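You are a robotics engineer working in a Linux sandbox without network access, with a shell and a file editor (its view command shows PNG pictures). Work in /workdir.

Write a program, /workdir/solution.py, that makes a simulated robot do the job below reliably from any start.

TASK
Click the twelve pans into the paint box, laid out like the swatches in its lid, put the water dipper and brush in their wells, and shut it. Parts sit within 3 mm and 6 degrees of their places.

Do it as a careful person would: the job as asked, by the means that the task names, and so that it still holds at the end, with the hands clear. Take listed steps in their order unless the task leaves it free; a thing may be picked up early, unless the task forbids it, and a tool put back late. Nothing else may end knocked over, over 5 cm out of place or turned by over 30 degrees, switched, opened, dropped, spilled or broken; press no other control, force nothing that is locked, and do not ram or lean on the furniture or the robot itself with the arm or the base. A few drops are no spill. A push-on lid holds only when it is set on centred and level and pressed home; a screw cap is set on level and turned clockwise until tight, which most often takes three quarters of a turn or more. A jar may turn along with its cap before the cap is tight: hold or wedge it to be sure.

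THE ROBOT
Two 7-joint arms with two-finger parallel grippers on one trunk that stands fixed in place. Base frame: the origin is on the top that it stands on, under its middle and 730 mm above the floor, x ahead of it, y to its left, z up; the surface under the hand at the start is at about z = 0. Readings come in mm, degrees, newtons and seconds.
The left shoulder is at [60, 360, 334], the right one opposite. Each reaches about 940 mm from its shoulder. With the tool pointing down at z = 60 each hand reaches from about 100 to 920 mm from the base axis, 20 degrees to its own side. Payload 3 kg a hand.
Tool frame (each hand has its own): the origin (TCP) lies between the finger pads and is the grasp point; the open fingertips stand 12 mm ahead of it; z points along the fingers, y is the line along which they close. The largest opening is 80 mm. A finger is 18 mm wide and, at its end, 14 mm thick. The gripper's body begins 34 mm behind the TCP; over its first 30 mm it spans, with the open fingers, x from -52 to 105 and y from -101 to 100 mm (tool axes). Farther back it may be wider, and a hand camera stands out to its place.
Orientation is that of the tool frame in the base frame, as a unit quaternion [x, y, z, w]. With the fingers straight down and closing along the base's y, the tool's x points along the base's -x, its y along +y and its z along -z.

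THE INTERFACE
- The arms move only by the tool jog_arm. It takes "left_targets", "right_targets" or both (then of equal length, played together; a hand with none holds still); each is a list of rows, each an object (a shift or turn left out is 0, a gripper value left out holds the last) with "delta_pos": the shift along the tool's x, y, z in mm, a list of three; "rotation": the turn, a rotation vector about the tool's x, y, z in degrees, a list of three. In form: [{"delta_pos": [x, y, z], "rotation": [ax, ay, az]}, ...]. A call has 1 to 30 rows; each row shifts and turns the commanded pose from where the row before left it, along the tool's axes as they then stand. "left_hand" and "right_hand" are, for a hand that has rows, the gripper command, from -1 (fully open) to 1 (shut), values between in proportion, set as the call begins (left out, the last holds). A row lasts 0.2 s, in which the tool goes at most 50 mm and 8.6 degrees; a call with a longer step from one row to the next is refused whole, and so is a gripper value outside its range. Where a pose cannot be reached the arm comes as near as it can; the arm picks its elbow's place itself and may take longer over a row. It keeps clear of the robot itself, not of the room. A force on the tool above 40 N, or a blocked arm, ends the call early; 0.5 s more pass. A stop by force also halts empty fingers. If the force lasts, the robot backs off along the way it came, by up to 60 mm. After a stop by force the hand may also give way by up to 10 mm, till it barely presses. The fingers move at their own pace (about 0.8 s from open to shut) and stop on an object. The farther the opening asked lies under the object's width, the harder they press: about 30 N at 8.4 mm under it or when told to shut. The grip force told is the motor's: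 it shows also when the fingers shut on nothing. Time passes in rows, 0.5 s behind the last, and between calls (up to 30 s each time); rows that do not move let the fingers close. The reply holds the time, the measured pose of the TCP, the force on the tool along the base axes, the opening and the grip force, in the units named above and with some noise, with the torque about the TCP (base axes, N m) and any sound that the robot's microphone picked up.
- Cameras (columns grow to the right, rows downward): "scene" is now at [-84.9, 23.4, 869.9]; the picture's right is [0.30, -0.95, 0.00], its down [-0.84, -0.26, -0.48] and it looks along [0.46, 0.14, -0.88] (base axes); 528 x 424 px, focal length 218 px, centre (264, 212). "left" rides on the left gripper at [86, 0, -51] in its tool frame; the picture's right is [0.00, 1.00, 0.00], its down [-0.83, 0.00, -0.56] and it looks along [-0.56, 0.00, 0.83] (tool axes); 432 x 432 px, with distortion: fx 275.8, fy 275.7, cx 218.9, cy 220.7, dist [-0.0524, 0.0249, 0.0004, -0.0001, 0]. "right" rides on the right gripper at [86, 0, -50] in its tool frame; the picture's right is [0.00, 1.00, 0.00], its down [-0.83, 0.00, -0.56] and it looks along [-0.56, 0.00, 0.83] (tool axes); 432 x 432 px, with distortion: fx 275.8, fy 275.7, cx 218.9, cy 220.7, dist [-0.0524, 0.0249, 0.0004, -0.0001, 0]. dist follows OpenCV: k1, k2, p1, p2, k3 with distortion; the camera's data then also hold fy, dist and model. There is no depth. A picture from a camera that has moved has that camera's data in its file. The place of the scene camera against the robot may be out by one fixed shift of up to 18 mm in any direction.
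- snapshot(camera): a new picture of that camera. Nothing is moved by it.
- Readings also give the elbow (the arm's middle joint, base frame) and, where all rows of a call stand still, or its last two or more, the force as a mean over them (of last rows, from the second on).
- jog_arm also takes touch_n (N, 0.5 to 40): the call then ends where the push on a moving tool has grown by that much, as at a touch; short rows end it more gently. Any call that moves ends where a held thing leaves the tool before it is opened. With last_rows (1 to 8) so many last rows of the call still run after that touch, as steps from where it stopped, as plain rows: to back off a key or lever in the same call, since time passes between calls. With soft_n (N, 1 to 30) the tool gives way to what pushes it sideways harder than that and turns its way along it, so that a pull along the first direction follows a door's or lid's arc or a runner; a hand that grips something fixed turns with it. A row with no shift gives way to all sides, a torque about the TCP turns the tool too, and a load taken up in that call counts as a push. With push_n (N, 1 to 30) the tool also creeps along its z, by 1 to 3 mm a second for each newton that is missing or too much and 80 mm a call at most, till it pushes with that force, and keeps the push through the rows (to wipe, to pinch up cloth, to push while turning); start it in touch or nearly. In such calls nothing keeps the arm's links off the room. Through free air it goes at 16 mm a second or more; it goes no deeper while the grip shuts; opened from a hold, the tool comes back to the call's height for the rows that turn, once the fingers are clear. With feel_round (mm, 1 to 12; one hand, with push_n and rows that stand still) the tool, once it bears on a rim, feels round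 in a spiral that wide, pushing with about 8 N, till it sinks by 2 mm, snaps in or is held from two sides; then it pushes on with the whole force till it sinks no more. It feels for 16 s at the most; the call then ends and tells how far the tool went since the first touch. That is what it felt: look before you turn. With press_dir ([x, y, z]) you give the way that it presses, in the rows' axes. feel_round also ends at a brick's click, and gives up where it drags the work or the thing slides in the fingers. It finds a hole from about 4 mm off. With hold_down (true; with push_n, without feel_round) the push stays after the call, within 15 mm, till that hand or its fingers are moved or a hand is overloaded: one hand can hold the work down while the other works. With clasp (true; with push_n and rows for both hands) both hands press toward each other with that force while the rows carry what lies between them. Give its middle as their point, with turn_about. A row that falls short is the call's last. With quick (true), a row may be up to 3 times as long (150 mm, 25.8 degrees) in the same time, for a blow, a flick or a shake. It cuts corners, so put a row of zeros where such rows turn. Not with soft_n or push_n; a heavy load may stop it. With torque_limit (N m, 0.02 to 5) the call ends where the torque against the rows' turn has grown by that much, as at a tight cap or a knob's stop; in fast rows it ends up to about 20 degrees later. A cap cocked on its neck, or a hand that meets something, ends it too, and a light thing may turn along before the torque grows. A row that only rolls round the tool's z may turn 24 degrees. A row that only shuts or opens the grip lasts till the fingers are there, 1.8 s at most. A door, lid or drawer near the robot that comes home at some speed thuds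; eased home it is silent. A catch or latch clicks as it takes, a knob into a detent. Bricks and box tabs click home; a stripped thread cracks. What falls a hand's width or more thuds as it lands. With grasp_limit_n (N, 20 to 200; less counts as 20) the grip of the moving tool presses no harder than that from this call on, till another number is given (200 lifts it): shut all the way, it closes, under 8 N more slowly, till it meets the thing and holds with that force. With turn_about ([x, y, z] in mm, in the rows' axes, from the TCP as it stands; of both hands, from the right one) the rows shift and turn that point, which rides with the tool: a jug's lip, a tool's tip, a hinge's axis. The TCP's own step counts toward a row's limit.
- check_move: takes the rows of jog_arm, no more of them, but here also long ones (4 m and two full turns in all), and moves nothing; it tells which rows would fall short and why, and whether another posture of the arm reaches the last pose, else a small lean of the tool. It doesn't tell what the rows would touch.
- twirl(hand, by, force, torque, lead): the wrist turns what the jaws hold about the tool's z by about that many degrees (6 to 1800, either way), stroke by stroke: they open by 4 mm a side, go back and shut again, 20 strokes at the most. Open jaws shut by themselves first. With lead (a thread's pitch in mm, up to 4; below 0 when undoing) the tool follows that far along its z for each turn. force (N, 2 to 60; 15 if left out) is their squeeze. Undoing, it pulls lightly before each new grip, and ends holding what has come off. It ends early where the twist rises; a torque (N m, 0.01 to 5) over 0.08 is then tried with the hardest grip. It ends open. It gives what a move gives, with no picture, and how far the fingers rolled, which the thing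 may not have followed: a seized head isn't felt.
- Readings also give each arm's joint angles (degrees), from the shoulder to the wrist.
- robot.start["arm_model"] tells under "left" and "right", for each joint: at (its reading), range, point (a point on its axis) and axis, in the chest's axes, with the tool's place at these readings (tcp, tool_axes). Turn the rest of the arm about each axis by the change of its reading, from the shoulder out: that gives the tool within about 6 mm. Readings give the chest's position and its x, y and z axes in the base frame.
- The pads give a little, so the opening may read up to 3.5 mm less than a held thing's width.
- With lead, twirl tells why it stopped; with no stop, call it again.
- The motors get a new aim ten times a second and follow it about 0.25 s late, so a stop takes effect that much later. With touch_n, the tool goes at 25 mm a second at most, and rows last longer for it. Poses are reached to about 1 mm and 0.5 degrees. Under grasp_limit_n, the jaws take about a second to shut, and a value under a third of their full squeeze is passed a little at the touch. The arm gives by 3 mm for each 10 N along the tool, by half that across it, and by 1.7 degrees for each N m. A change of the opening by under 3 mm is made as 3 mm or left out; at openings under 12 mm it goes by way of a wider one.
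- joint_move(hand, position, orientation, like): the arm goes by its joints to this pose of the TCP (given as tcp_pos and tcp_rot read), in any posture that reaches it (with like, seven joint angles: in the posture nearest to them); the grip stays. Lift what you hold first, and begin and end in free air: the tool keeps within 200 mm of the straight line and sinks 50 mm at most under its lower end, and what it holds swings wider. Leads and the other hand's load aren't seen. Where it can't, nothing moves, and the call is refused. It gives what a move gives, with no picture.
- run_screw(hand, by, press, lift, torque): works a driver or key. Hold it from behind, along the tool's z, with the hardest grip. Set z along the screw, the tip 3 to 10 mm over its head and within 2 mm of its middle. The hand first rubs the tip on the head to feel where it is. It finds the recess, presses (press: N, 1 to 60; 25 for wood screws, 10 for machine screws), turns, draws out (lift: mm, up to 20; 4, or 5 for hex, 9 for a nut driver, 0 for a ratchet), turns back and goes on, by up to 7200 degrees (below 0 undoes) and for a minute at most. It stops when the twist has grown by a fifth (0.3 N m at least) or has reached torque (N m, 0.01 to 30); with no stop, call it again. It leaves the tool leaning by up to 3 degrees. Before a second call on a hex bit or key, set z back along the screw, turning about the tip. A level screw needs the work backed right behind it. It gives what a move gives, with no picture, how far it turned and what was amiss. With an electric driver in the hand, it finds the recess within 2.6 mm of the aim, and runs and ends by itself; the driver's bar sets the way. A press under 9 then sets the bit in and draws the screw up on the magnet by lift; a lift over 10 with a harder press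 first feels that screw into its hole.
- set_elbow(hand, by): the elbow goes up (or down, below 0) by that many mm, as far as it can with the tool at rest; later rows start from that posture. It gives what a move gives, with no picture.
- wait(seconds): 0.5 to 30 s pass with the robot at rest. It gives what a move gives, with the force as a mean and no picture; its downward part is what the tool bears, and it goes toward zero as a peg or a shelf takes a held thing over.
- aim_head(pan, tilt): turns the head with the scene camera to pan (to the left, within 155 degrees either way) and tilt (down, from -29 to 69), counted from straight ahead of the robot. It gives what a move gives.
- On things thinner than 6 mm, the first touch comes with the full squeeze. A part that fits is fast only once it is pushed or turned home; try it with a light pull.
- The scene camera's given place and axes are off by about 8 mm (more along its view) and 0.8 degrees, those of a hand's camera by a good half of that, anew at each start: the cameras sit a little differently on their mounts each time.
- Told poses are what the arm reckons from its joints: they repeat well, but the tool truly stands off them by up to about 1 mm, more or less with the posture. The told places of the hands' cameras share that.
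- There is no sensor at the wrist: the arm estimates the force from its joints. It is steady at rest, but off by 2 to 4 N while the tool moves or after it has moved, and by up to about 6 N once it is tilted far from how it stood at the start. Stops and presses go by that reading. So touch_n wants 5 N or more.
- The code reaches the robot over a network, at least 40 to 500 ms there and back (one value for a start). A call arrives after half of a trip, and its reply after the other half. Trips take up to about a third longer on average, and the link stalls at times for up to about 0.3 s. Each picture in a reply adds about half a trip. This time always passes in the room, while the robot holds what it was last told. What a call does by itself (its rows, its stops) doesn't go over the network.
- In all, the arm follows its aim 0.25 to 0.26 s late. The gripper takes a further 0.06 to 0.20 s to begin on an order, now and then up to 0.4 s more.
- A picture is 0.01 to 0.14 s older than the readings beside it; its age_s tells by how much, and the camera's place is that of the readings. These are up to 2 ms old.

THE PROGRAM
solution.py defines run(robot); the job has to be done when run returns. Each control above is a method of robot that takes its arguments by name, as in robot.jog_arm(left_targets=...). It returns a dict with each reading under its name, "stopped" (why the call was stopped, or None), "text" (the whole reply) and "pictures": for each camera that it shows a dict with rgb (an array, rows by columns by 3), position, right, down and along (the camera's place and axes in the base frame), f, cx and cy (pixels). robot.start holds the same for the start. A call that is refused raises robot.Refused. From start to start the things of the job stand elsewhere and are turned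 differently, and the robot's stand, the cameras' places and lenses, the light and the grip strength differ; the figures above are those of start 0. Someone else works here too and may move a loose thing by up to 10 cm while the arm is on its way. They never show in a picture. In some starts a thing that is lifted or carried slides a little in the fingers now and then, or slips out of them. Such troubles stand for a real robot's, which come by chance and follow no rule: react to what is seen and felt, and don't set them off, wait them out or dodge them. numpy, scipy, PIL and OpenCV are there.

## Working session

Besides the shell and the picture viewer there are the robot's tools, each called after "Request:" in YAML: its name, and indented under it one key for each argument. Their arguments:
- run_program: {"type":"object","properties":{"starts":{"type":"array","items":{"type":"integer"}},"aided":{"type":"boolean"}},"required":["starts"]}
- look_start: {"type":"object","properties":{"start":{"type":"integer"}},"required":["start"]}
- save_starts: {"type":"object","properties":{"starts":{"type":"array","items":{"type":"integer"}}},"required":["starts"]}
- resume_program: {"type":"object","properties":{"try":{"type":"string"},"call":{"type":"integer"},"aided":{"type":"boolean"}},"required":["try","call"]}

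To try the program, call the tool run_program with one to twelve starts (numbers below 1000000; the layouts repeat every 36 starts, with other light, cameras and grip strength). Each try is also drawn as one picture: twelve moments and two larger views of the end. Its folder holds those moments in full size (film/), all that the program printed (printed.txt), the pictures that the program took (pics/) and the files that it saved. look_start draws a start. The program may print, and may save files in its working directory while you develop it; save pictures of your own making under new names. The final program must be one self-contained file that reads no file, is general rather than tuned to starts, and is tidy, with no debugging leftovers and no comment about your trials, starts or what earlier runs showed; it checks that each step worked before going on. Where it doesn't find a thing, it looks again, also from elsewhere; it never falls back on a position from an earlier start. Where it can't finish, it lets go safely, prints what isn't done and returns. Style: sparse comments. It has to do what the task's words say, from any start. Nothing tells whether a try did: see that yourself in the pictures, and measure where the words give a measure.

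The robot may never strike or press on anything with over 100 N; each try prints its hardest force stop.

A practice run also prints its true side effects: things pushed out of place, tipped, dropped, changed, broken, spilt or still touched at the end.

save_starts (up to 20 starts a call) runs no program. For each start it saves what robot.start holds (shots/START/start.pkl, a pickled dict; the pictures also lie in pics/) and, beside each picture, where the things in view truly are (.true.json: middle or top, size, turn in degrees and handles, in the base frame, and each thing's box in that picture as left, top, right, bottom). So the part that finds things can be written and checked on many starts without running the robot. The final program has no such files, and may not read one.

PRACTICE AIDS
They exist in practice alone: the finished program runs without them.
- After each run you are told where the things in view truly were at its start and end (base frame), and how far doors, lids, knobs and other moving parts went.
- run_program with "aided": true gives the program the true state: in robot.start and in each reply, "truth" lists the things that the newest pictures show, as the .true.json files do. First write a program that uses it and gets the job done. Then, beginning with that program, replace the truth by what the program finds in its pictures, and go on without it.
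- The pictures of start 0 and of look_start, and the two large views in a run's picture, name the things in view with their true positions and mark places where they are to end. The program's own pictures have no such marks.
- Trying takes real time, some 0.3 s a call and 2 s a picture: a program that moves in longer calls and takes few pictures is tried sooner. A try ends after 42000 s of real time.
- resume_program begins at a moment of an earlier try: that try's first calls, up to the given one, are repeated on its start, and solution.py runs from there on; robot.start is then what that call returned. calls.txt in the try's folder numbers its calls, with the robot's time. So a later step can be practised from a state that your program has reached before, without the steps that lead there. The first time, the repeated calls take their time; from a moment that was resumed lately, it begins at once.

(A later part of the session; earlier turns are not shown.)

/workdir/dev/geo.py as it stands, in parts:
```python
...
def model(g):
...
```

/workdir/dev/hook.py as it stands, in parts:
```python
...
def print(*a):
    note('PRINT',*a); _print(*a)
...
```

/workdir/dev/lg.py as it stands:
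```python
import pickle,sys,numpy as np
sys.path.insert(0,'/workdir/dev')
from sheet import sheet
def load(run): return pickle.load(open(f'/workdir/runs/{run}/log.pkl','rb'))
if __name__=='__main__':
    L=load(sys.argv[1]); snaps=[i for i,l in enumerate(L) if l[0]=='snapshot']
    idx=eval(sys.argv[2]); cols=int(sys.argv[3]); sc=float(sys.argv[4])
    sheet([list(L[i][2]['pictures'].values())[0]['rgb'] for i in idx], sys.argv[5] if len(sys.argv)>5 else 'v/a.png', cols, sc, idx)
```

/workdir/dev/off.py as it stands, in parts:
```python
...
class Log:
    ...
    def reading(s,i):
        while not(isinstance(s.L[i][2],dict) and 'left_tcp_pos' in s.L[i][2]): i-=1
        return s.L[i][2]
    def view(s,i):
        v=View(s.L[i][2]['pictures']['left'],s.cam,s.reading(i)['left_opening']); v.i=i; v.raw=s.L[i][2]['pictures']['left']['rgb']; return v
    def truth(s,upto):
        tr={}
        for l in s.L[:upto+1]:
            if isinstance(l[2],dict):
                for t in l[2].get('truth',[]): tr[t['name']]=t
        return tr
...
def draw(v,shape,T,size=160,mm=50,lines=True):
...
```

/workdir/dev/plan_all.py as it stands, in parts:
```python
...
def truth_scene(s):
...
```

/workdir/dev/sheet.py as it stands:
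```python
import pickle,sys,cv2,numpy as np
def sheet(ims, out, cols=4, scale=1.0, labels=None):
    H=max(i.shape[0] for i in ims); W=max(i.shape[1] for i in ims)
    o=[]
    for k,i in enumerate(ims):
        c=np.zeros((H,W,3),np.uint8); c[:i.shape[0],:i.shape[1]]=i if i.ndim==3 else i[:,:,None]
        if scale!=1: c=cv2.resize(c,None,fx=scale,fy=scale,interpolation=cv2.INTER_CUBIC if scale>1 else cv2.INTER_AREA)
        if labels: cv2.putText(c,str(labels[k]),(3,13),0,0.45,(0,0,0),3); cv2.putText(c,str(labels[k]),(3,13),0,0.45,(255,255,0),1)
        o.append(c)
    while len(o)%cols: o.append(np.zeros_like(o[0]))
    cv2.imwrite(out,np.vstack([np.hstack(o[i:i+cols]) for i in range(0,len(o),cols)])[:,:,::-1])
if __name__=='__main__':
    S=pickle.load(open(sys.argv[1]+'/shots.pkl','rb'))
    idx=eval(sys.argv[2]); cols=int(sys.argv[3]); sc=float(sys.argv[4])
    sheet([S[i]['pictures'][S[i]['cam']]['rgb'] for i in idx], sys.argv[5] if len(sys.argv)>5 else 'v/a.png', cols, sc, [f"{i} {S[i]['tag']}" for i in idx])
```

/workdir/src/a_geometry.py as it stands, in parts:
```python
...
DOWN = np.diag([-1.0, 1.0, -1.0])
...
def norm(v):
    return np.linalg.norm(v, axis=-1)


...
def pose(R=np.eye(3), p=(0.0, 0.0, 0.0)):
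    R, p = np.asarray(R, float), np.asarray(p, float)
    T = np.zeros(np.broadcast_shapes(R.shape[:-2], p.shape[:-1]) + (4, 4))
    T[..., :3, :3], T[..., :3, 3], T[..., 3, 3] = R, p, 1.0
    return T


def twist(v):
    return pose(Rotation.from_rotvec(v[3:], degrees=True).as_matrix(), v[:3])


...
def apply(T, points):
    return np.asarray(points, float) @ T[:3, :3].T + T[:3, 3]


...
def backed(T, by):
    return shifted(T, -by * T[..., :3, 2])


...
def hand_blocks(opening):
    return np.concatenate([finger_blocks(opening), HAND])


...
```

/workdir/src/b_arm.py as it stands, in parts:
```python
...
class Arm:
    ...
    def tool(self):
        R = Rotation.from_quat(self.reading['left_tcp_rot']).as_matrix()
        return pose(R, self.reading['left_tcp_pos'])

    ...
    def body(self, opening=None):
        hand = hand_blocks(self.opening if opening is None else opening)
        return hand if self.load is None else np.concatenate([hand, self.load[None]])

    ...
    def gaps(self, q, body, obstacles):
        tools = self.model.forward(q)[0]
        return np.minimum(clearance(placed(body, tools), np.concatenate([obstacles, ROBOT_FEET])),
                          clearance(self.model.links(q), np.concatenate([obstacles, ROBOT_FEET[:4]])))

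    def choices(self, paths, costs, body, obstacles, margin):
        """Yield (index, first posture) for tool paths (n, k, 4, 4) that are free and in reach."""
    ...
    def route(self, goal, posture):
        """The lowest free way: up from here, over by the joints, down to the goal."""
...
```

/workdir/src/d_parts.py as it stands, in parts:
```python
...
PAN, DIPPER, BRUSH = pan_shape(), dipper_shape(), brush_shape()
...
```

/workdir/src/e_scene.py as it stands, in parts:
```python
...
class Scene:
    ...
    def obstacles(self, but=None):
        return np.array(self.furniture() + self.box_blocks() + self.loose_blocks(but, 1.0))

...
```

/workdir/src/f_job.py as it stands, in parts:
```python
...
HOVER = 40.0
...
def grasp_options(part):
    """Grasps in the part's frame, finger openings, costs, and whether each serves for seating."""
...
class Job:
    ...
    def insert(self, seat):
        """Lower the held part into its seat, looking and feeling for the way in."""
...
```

View /workdir/v/a.png

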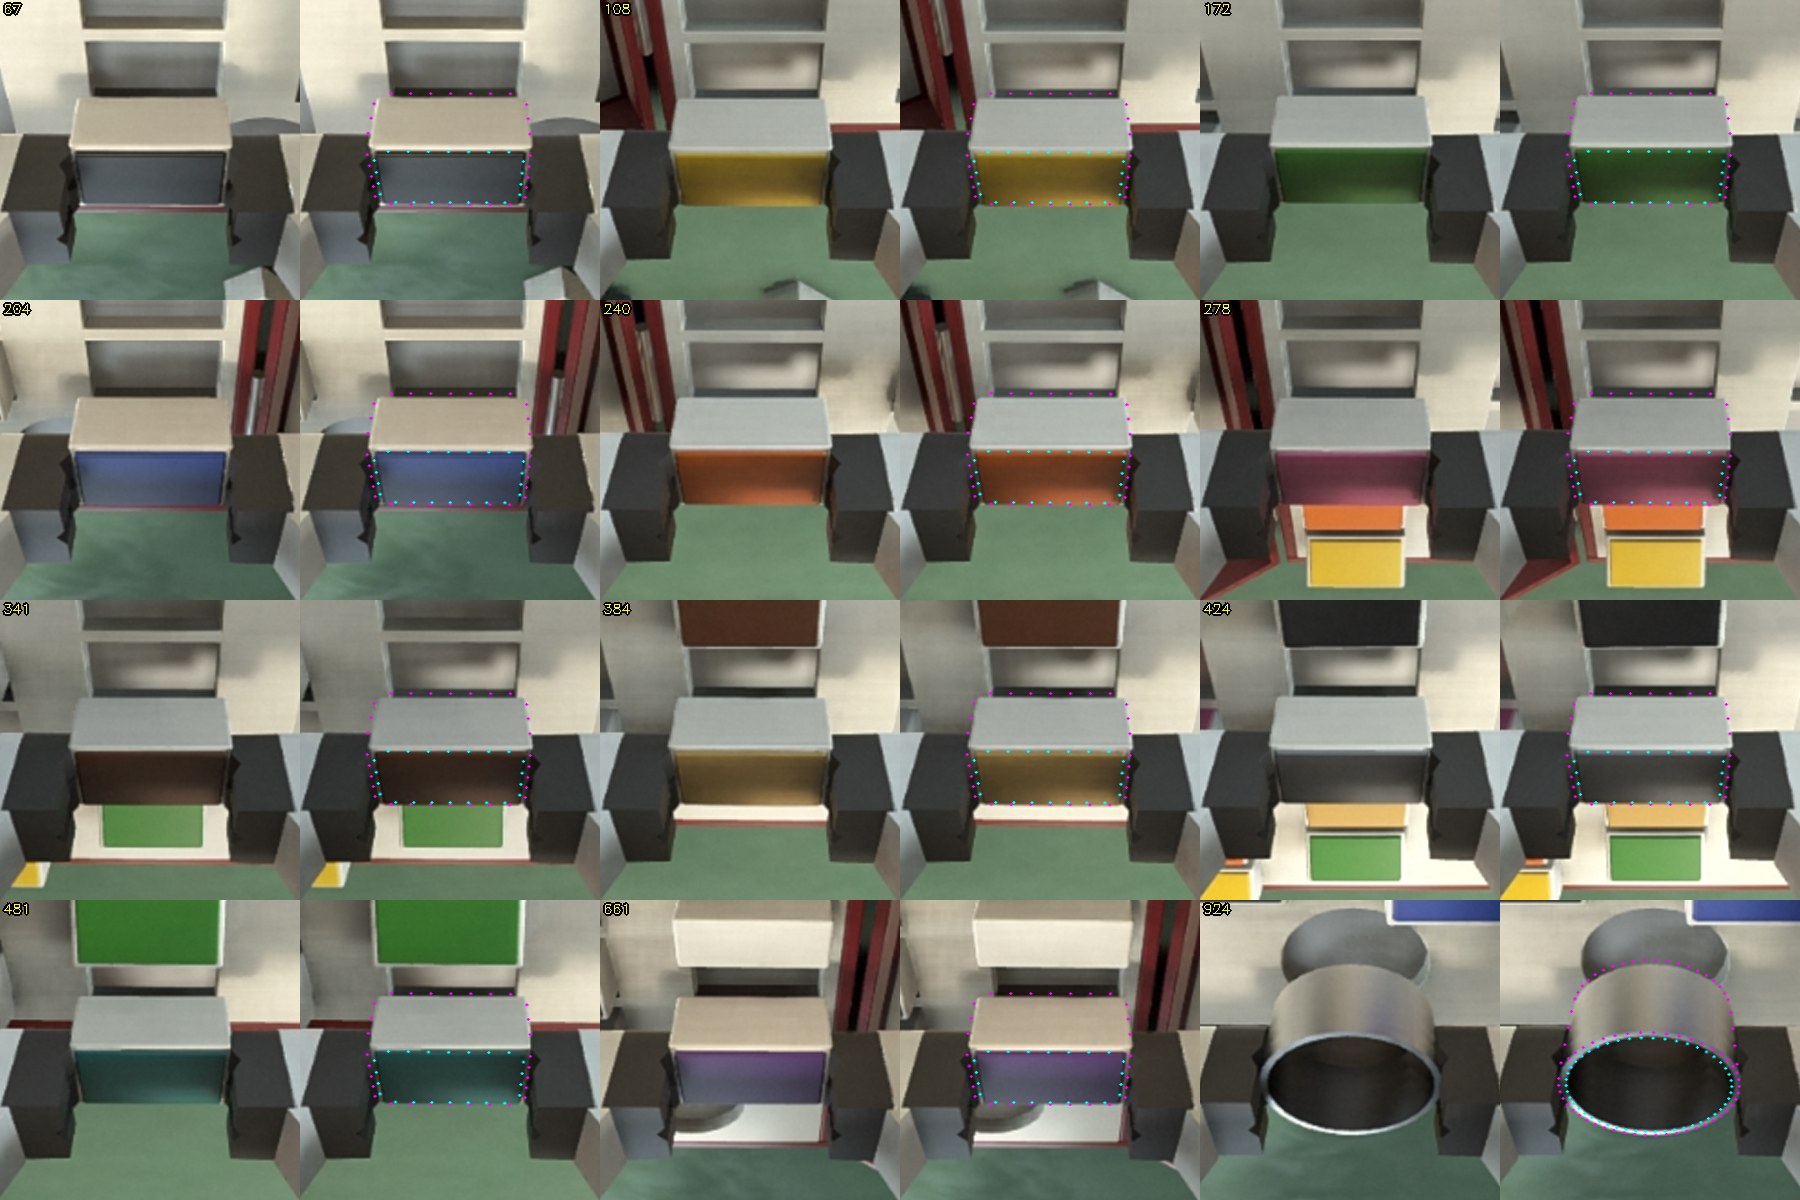

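```bash
cd /workdir && cat > /tmp/t6.py <<'E'
import sys; sys.path.insert(0,'/workdir/dev')
from off import *
g=Log('010_start1',[2.97,0.95,0.9,0.12,-0.03,-0.27])
ims=[];labs=[]
for l in open('/workdir/runs/010_start1/notes.txt'):
    m=re.match(r'\[(\d+)\]   held \[(.*?)\]',l)
    if m and int(m[1]) in (67,172,661,924):
        i=int(m[1]); held=pose(DOWN)@twist(np.array(m[2].split(),float)); v=g.view(i); sh=PAN if v.opening<31 else DIPPER
        ims+=[draw(v,sh,v.tool@held,800,44)]; labs+=[i]
sheet(ims,'v/a.png',2,1,labs)
E
python3 /tmp/t6.py; ls runs
```

```text
003_start1
004_start1
005_start1
006_start1
007_start1
008_start1
009_start0
009_start15
010_start1
```

View /workdir/v/a.png

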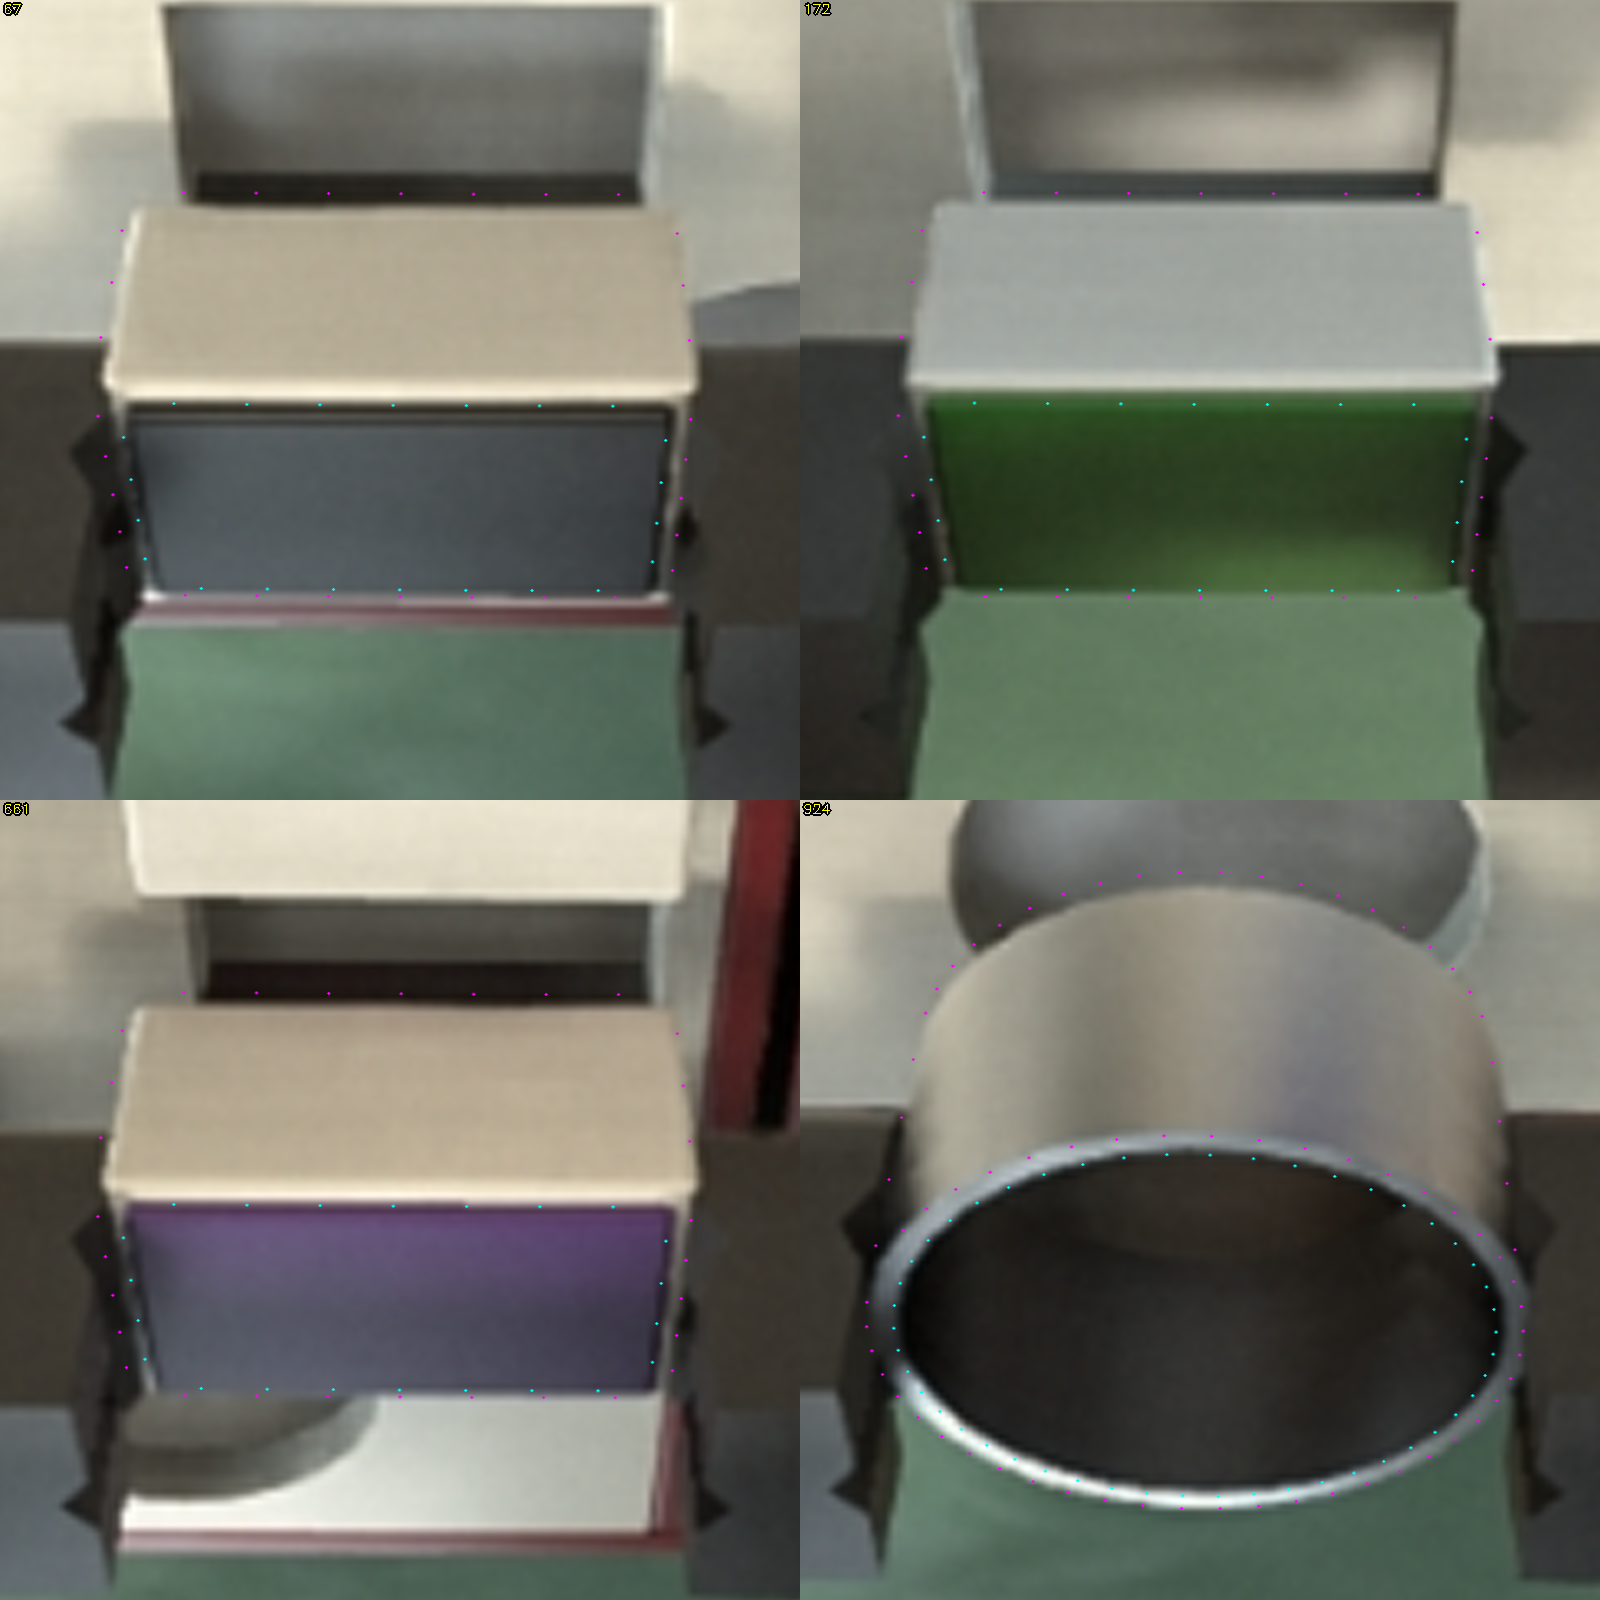

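```bash
cd /workdir && sed -n 112,131p runs/010_start1/notes.txt | cut -c1-200; python3 dev/lg.py 010_start1 '[s for s in snaps if 290<s<324][:12]' 4 1.1 v/a.png; python3 - <<'E'
import sys; sys.path.insert(0,'/workdir/dev')
from off import *
g=Log('010_start1',[2.97,0.95,0.9,0.12,-0.03,-0.27])
for up in (324,1400):
  for n,t in g.truth(up).items(): print(n,t.get('centre'),t.get('yaw'),t.get('tilt'),t.get('foot_top_z'))
E
```

```text
[282]   above [ 0.27 -0.   -0.27] [ 0.13  0.28 -0.09]
[283]   touch [-0.42  0.28 -0.87] [ 0.3 -0.6 -0.8]
[290]   top 6.25 
[294]   track box [-0.24 -0.02  0.01  0.03 -0.02 -0.03] 0.79
[294]   seated 3 [ 0.05  0.2   0.33 -0.4   0.02 -0.77] [1.67 0.06]
[294]   seated 3 [ 0.05  0.2   0.33 -0.4   0.02 -0.77] [1.67 0.06]
[306]   place pan [454.65  56.38  26.36] tilt 90 ev 96 m 0.45 3 0
[306]   place brush [442.05  46.97  23.61] tilt 1 ev 33 m 0.39 3 0
[306]   place brush [473.84  46.18  22.34] tilt 0 ev 33 m 0.30 3 0
[306]   place brush [439.23  33.38  29.08] tilt 1 ev 189 m 0.33 3 0
[306]   place brush [473.52  32.99  29.02] tilt 1 ev 163 m 0.38 3 0
[309]   place pan [461.91  55.3   37.33] tilt 0 ev 35 m 0.37 1 0
[309]   place brush [472.64  32.28  36.08] tilt 0 ev 54 m 0.23 1 0
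[309] STOW pan 3 2.63 [461.91  55.3   37.33] 1 t 361.20
[309] PRINT Trying again: the colour of a pan is in doubt.
[314]   place pan [459.62  56.52  36.65] tilt 13 ev 57 m 0.46 1 0
[323]   place brush [439.23  33.35  28.91] tilt 0 ev 191 m 0.34 3 0
[323]   place brush [472.39  35.71  35.38] tilt 1 ev 167 m 0.34 3 0
[323]   place brush [428.04  33.35  28.69] tilt 1 ev 193 m 0.39 3 0
[326]   place pan [659.53 225.42   6.63] tilt 0 ev 217 m 0.92 1 1
paint box [450.0, 100.0, 15.0] -180.0 0 [8.0, 22.0]
water dipper [266.0, -60.0, 17.0] -175.0 0 [8.0, 25.0]
watercolor brush [706.0, -66.0, 14.0] -63.0 0 [8.0, 19.0]
yellow paint pan [531.0, 57.0, 26.0] -180.0 22 [17.0, 36.0]
orange paint pan [505.0, 56.0, 24.0] -180.0 0 [17.0, 30.0]
red paint pan [115.0, 235.0, 7.0] 46.0 0 [0.0, 13.0]
pink paint pan [454.0, 56.0, 27.0] 92.0 90 [17.0, 36.0]
purple paint pan [64.0, 57.0, 12.0] -105.0 24 [0.0, 25.0]
blue paint pan [406.0, 57.0, 27.0] -180.0 25 [17.0, 36.0]
teal paint pan [115.0, 101.0, 15.0] -157.0 0 [8.0, 21.0]
green paint pan [507.0, 106.0, 26.0] -180.0 21 [17.0, 36.0]
beige paint pan [761.0, 96.0, 15.0] 93.0 0 [8.0, 21.0]
brown paint pan [660.0, 226.0, 7.0] 162.0 0 [0.0, 13.0]
gray paint pan [767.0, 161.0, 15.0] -139.0 0 [8.0, 21.0]
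black paint pan [411.0, 106.0, 24.0] 0.0 0 [17.0, 30.0]
paint box lid [450.0, -35.0, 46.0] None None None
green project board [450.0, 10.0, 4.0] -180.0 0 [0.0, 8.0]
yellow t-shirt [947.0, 20.0, 33.0] None None None
paint box leaflet [423.0, -272.0, 133.0] -177.0 0 [0.0, 265.0]
paint box [450.0, 100.0, 15.0] -180.0 0 [8.0, 22.0]
water dipper [381.0, 77.0, 28.0] -47.0 10 [16.0, 41.0]
watercolor brush [706.0, -66.0, 14.0] -63.0 0 [8.0, 19.0]
yellow paint pan [530.0, 56.0, 26.0] -180.0 20 [17.0, 35.0]
orange paint pan [505.0, 56.0, 24.0] -180.0 0 [17.0, 30.0]
red paint pan [115.0, 235.0, 7.0] 46.0 0 [0.0, 13.0]
pink paint pan [455.0, 56.0, 27.0] 91.0 90 [17.0, 36.0]
purple paint pan [434.0, 56.0, 24.0] -180.0 0 [17.0, 30.0]
blue paint pan [408.0, 56.0, 26.0] -180.0 22 [17.0, 36.0]
teal paint pan [528.0, 106.0, 24.0] 0.0 0 [17.0, 30.0]
green paint pan [507.0, 106.0, 26.0] -180.0 20 [17.0, 35.0]
beige paint pan [481.0, 106.0, 24.0] -180.0 0 [17.0, 30.0]
brown paint pan [458.0, 106.0, 24.0] -180.0 0 [17.0, 30.0]
gray paint pan [434.0, 106.0, 24.0] -180.0 0 [17.0, 30.0]
black paint pan [411.0, 106.0, 24.0] 0.0 0 [17.0, 30.0]
paint box lid [450.0, -35.0, 46.0] None None None
green project board [450.0, 10.0, 4.0] -180.0 0 [0.0, 8.0]
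yellow t-shirt [947.0, 20.0, 33.0] None None None
paint box leaflet [423.0, -272.0, 133.0] -177.0 0 [0.0, 265.0]
```

View /workdir/v/a.png

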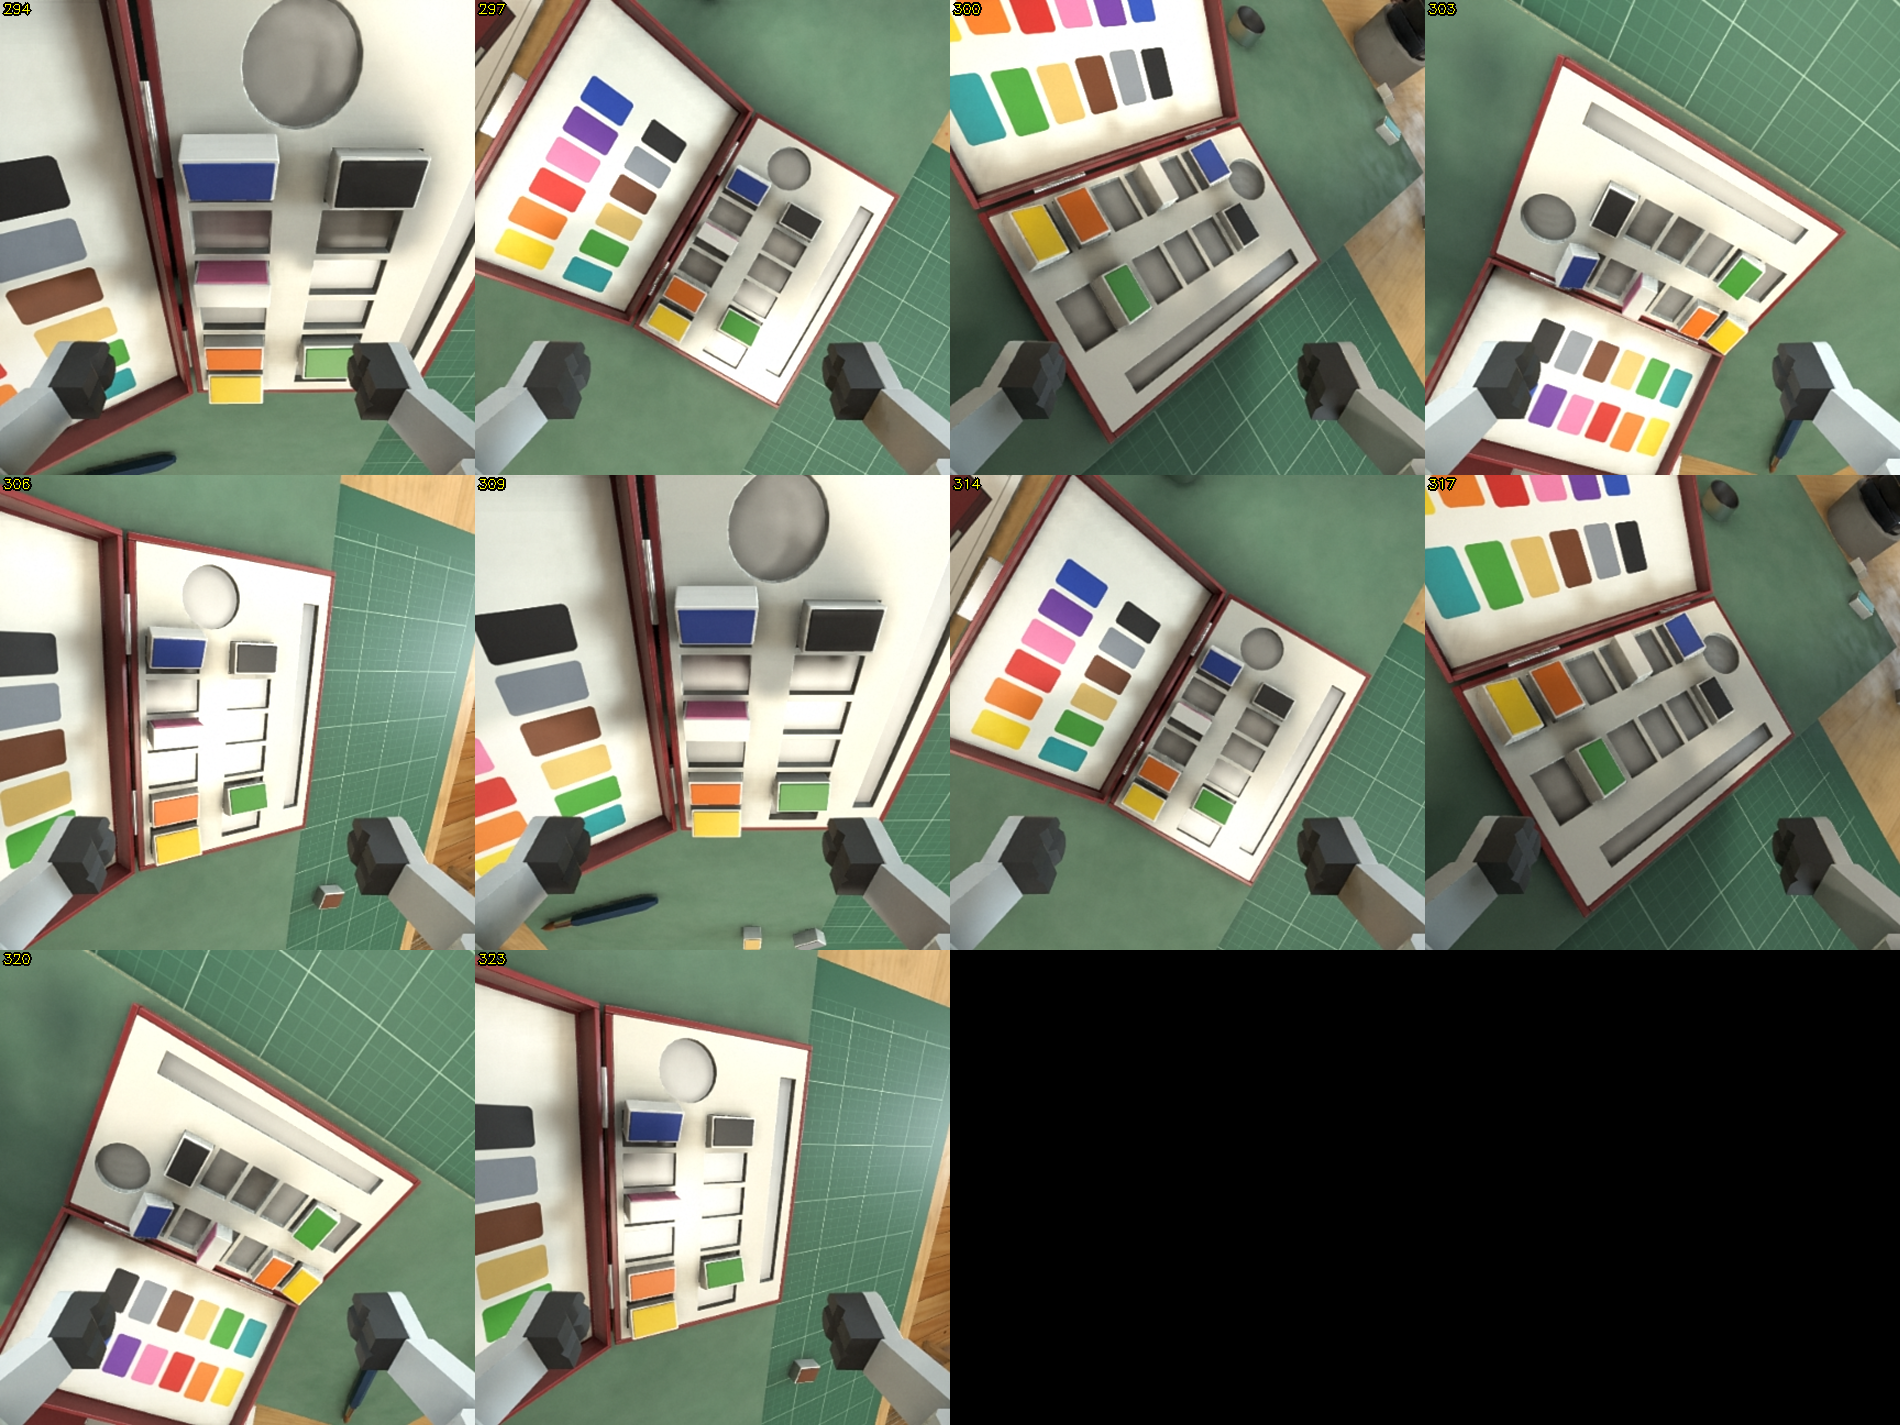

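```bash
cd /workdir && cat > /tmp/t7.py <<'E'
import sys; sys.path.insert(0,'/workdir/dev')
from plan_all import *
g=Log('010_start1',[2.97,0.95,0.9,0.12,-0.03,-0.27])
sc=truth_scene(1); arm=sc.arm
arm.reading=g.reading(505); arm.command=arm.tool
print(arm.tool[:3,3],arm.joints,arm.opening)
p=[p for p in sc.parts if p.name.startswith('red')][0]
sc.parts=[p]
G,O,C,D=grasp_options(p); sizes,so=np.unique(O,return_inverse=True); B=np.array([hand_blocks(x) for x in sizes])[so]; goals=p.pose@G
P=np.stack([backed(goals,HOVER),goals],1)
for k,q in itertools.islice(arm.choices(P,C,B,sc.obstacles(p),1.0),12):
    gap,l,q1=arm.route(P[k,0],q)
    print(k,C[k],O[k],q,gap,l[:,2,3], arm.gaps(q[None],arm.body(),sc.obstacles()),arm.gaps(q[None],B[k],sc.obstacles()))
print(arm.model.low,arm.model.high)
E
python3 /tmp/t7.py; python3 dev/lg.py 010_start1 '[505,512,702,709,777,784]' 3 1.2 v/a.png
```

```text
[141.8 186.6  48.7] [ 51.5  14.1   9.  158.6   1.8  56.2  -1.8] 80.2
2105 33.833333333333336 34.0 [ 103.62   26.1   -58.45  165.74 -124.09  -27.22  -54.91] -21.698968722003954 [48.7  55.76] [18.57] [20.03]
2104 34.109876377148446 34.0 [ 104.19   25.89  -59.    165.92 -124.39  -27.27  -54.62] -21.099967076617553 [48.7 56.9] [19.4] [20.83]
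2107 35.704938188574225 39.0 [ 111.13   28.45  -61.37  165.53 -123.28  -27.92  -63.08] -27.15668789855078 [48.7 54.4] [19.18] [19.2]
2109 36.233333333333334 39.0 [ 111.64   28.44  -61.79  165.3  -123.83  -28.25  -62.41] -26.45168103778709 [48.7  55.76] [20.66] [20.77]
2108 36.509876377148444 39.0 [ 112.17   28.27  -62.34  165.49 -124.11  -28.31  -62.19] -25.918523960149344 [48.7 56.9] [21.45] [21.58]
3492 38.07851144427319 39.0 [ 43.45   9.86   5.81 166.59  15.27  48.18   2.7 ] 21.672642483616976 [48.7  44.73] [21.67] [20.32]
2115 38.10493818857422 44.0 [ 15.15  30.61  64.44 165.77 121.79 -28.94  69.91] -21.778818088879724 [48.7 54.4] [25.02] [25.02]
2117 38.63333333333333 44.0 [ 119.07   30.48  -64.77  165.3  -123.27  -28.77  -70.46] -31.03660067058762 [48.7  55.76] [25.98] [25.98]
2116 38.90987637714845 44.0 [ 119.6    30.37  -65.37  165.5  -123.48  -28.85  -70.37] -30.629823016103263 [48.7 56.9] [25.02] [25.02]
5707 39.833333333333336 26.0 [ 103.62   26.1   -58.45  165.74 -124.09  -27.22  -54.91] -21.698968722003954 [48.7  55.76] [18.57] [21.06]
5706 40.109876377148446 26.0 [ 104.19   25.89  -59.    165.92 -124.39  -27.27  -54.62] -21.099967076617553 [48.7 56.9] [19.4] [21.86]
5709 41.704938188574225 31.0 [ 111.13   28.45  -61.37  165.53 -123.28  -27.92  -63.08] -27.15668789855078 [48.7 54.4] [19.18] [19.89]
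[-160.  -95. -160.   38. -160.  -29. -205.] [160.  95. 160. 170. 160. 175. 115.]
```

View /workdir/v/a.png

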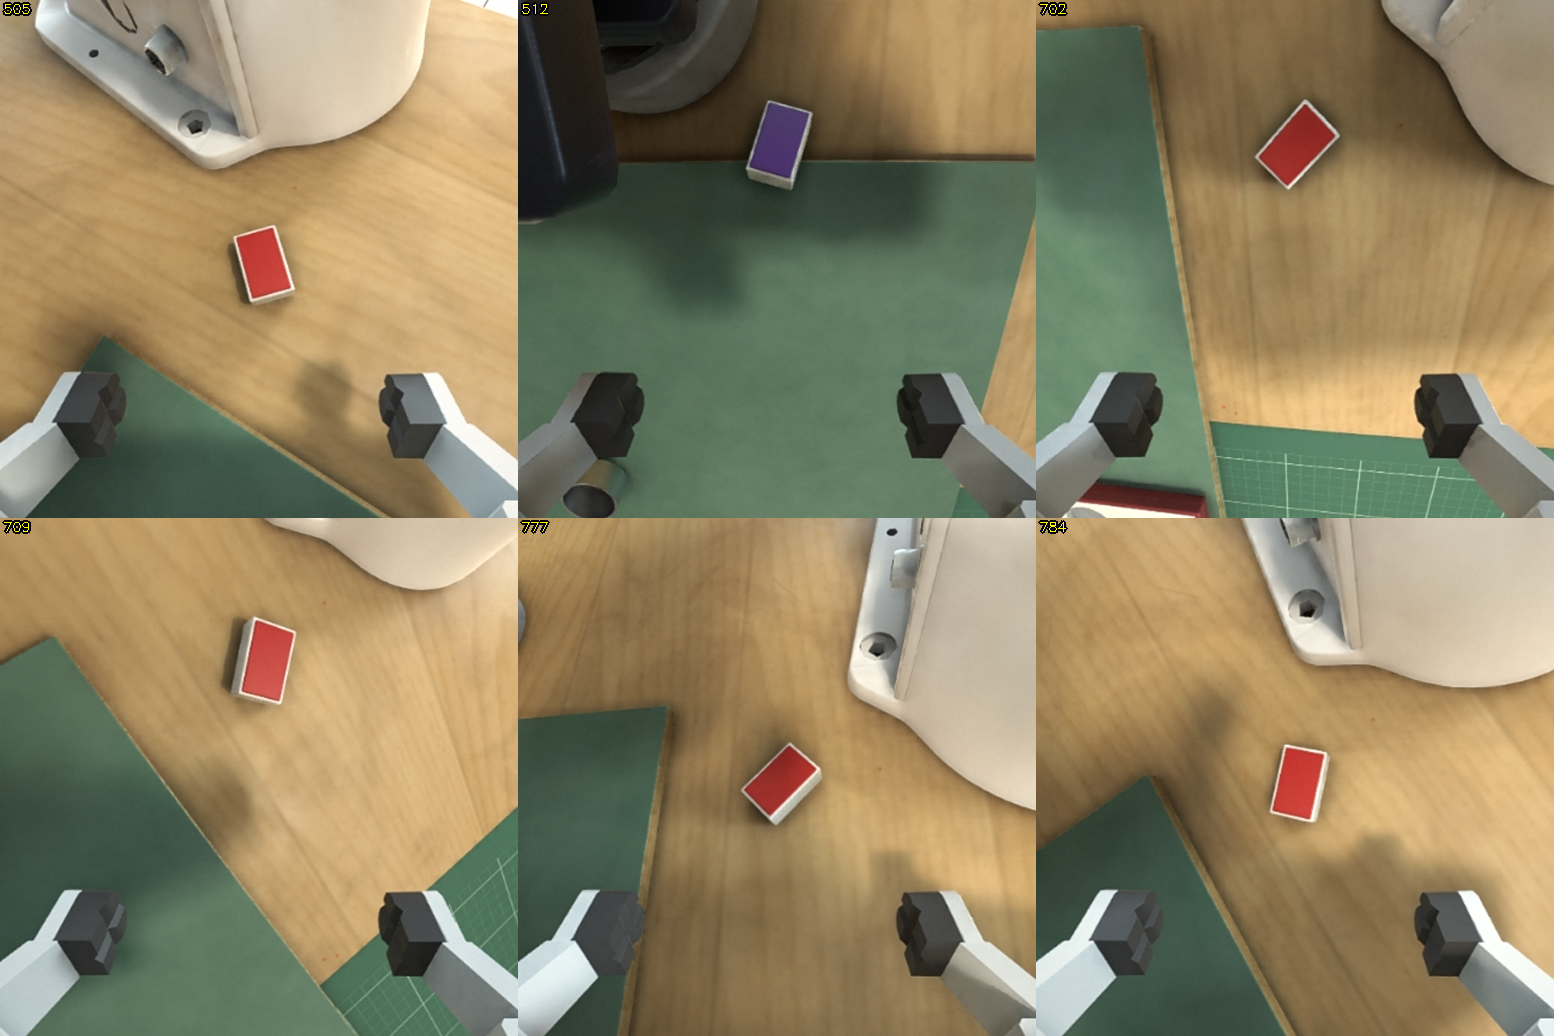

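```bash
cd /workdir && cat > /tmp/t8.py <<'E'
import sys; sys.path.insert(0,'/workdir/dev')
from plan_all import *
for s in range(36):
    sc=truth_scene(s); sh=sc.arm.model.shoulder
    for p in sc.parts:
        d=norm(p.pose[:2,3]-sh[:2])
        if d>835:
            r=p.pose[:2,3]-sh[:2]
            print(s,p.name,p.pose[:2,3],'d %.0f'%d,'right %.0f'%norm(p.pose[:2,3]-sh[:2]*(1,-1)),'yaw rel radial %.0f'%((np.degrees(np.arctan2(p.pose[1,0],p.pose[0,0])-np.arctan2(r[1],r[0]))+180)%360-180),'tilt',p.tilt, np.round([norm(apply(p.pose,(a,0,0))[:2]-sh[:2]) for a in (-70,-50,20,45,70)]) if p.shape is BRUSH else '', sh)
E
python3 /tmp/t8.py
```

```text
2 watercolor brush [862. -39.] d 896 right 864 yaw rel radial 54 tilt 0 [857. 868. 908. 923. 938.] [ 59.9 360.  333.9]
2 gray paint pan [897.  93.] d 879 right 952 yaw rel radial -101 tilt 0  [ 59.9 360.  333.9]
3 watercolor brush [861.  25.] d 868 right 889 yaw rel radial 28 tilt 0 [807. 824. 886. 908. 931.] [ 60.  360.  334.2]
7 beige paint pan [865. 106.] d 844 right 930 yaw rel radial -179 tilt 0  [ 59.96 360.12 334.1 ]
9 gray paint pan [913. 182.] d 871 right 1011 yaw rel radial 148 tilt 23  [ 60.  359.9 334. ]
10 watercolor brush [799. -68.] d 854 right 795 yaw rel radial 148 tilt 0 [914. 897. 837. 816. 795.] [ 60.  359.8 334. ]
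10 beige paint pan [890.  72.] d 878 right 936 yaw rel radial -135 tilt 0  [ 60.  359.8 334. ]
10 gray paint pan [898. 262.] d 844 right 1043 yaw rel radial 74 tilt 0  [ 60.  359.8 334. ]
12 watercolor brush [840.  22.] d 850 right 869 yaw rel radial -172 tilt 0 [919. 900. 830. 806. 781.] [ 59.86 359.92 333.8 ]
14 watercolor brush [865. -46.] d 901 right 864 yaw rel radial 90 tilt 0 [904. 903. 902. 903. 904.] [ 60.1 360.  334. ]
14 beige paint pan [906. 119.] d 880 right 972 yaw rel radial -0 tilt 0  [ 60.1 360.  334. ]
15 watercolor brush [835. -37.] d 871 right 840 yaw rel radial 81 tilt 0 [863. 865. 874. 879. 884.] [ 59.86 360.22 334.1 ]
15 gray paint pan [904. 183.] d 863 right 1004 yaw rel radial -56 tilt 31  [ 59.86 360.22 334.1 ]
17 watercolor brush [843. -86.] d 901 right 830 yaw rel radial -19 tilt 0 [836. 854. 920. 944. 968.] [ 59.76 360.02 334.2 ]
17 gray paint pan [903. 265.] d 849 right 1050 yaw rel radial -49 tilt 0  [ 59.76 360.02 334.2 ]
19 beige paint pan [926. 246.] d 874 right 1057 yaw rel radial 76 tilt 90  [ 59.96 360.12 333.9 ]
20 watercolor brush [879. -12.] d 900 right 890 yaw rel radial -18 tilt 0 [833. 852. 919. 943. 967.] [ 59.86 360.02 333.9 ]
20 beige paint pan [915. 145.] d 882 right 993 yaw rel radial 32 tilt 0  [ 59.86 360.02 333.9 ]
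20 gray paint pan [865.  90.] d 849 right 922 yaw rel radial 10 tilt 0  [ 59.86 360.02 333.9 ]
23 watercolor brush [847. -10.] d 869 right 861 yaw rel radial 46 tilt 0 [822. 836. 883. 901. 919.] [ 60.3 360.  334.1]
23 beige paint pan [893. 282.] d 836 right 1051 yaw rel radial -151 tilt 0  [ 60.3 360.  334.1]
23 gray paint pan [907. 155.] d 871 right 991 yaw rel radial -74 tilt 0  [ 60.3 360.  334.1]
24 gray paint pan [893. 137.] d 862 right 970 yaw rel radial 166 tilt 0  [ 59.9 360.1 333.9]
25 watercolor brush [855. -25.] d 883 right 863 yaw rel radial -164 tilt 0 [951. 932. 864. 840. 816.] [ 59.86 360.02 334.1 ]
25 gray paint pan [909. 110.] d 885 right 971 yaw rel radial -53 tilt 0  [ 59.86 360.02 334.1 ]
26 watercolor brush [846.  25.] d 854 right 875 yaw rel radial -12 tilt 0 [786. 806. 874. 899. 923.] [ 60.  360.2 334. ]
26 gray paint pan [919. 177.] d 878 right 1013 yaw rel radial 152 tilt 0  [ 60.  360.2 334. ]
28 watercolor brush [799. -85.] d 863 right 788 yaw rel radial -58 tilt 0 [828. 837. 873. 887. 902.] [ 59.96 359.82 333.9 ]
30 gray paint pan [898. 164.] d 861 right 988 yaw rel radial -141 tilt 0  [ 59.96 359.92 334.  ]
31 watercolor brush [794. -79.] d 856 right 786 yaw rel radial 150 tilt 0 [917. 899. 838. 817. 796.] [ 59.8 360.2 334. ]
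31 beige paint pan [900. 170.] d 861 right 994 yaw rel radial 21 tilt 0  [ 59.8 360.2 334. ]
31 gray paint pan [861. 112.] d 839 right 930 yaw rel radial 56 tilt 0  [ 59.8 360.2 334. ]
32 gray paint pan [881. 173.] d 842 right 979 yaw rel radial 176 tilt 0  [ 59.9 360.  334.1]
35 watercolor brush [862. -14.] d 885 right 874 yaw rel radial -105 tilt 0 [906. 899. 880. 875. 870.] [ 59.76 360.02 334.  ]
35 gray paint pan [889. 103.] d 868 right 950 yaw rel radial 126 tilt 0  [ 59.76 360.02 334.  ]
```

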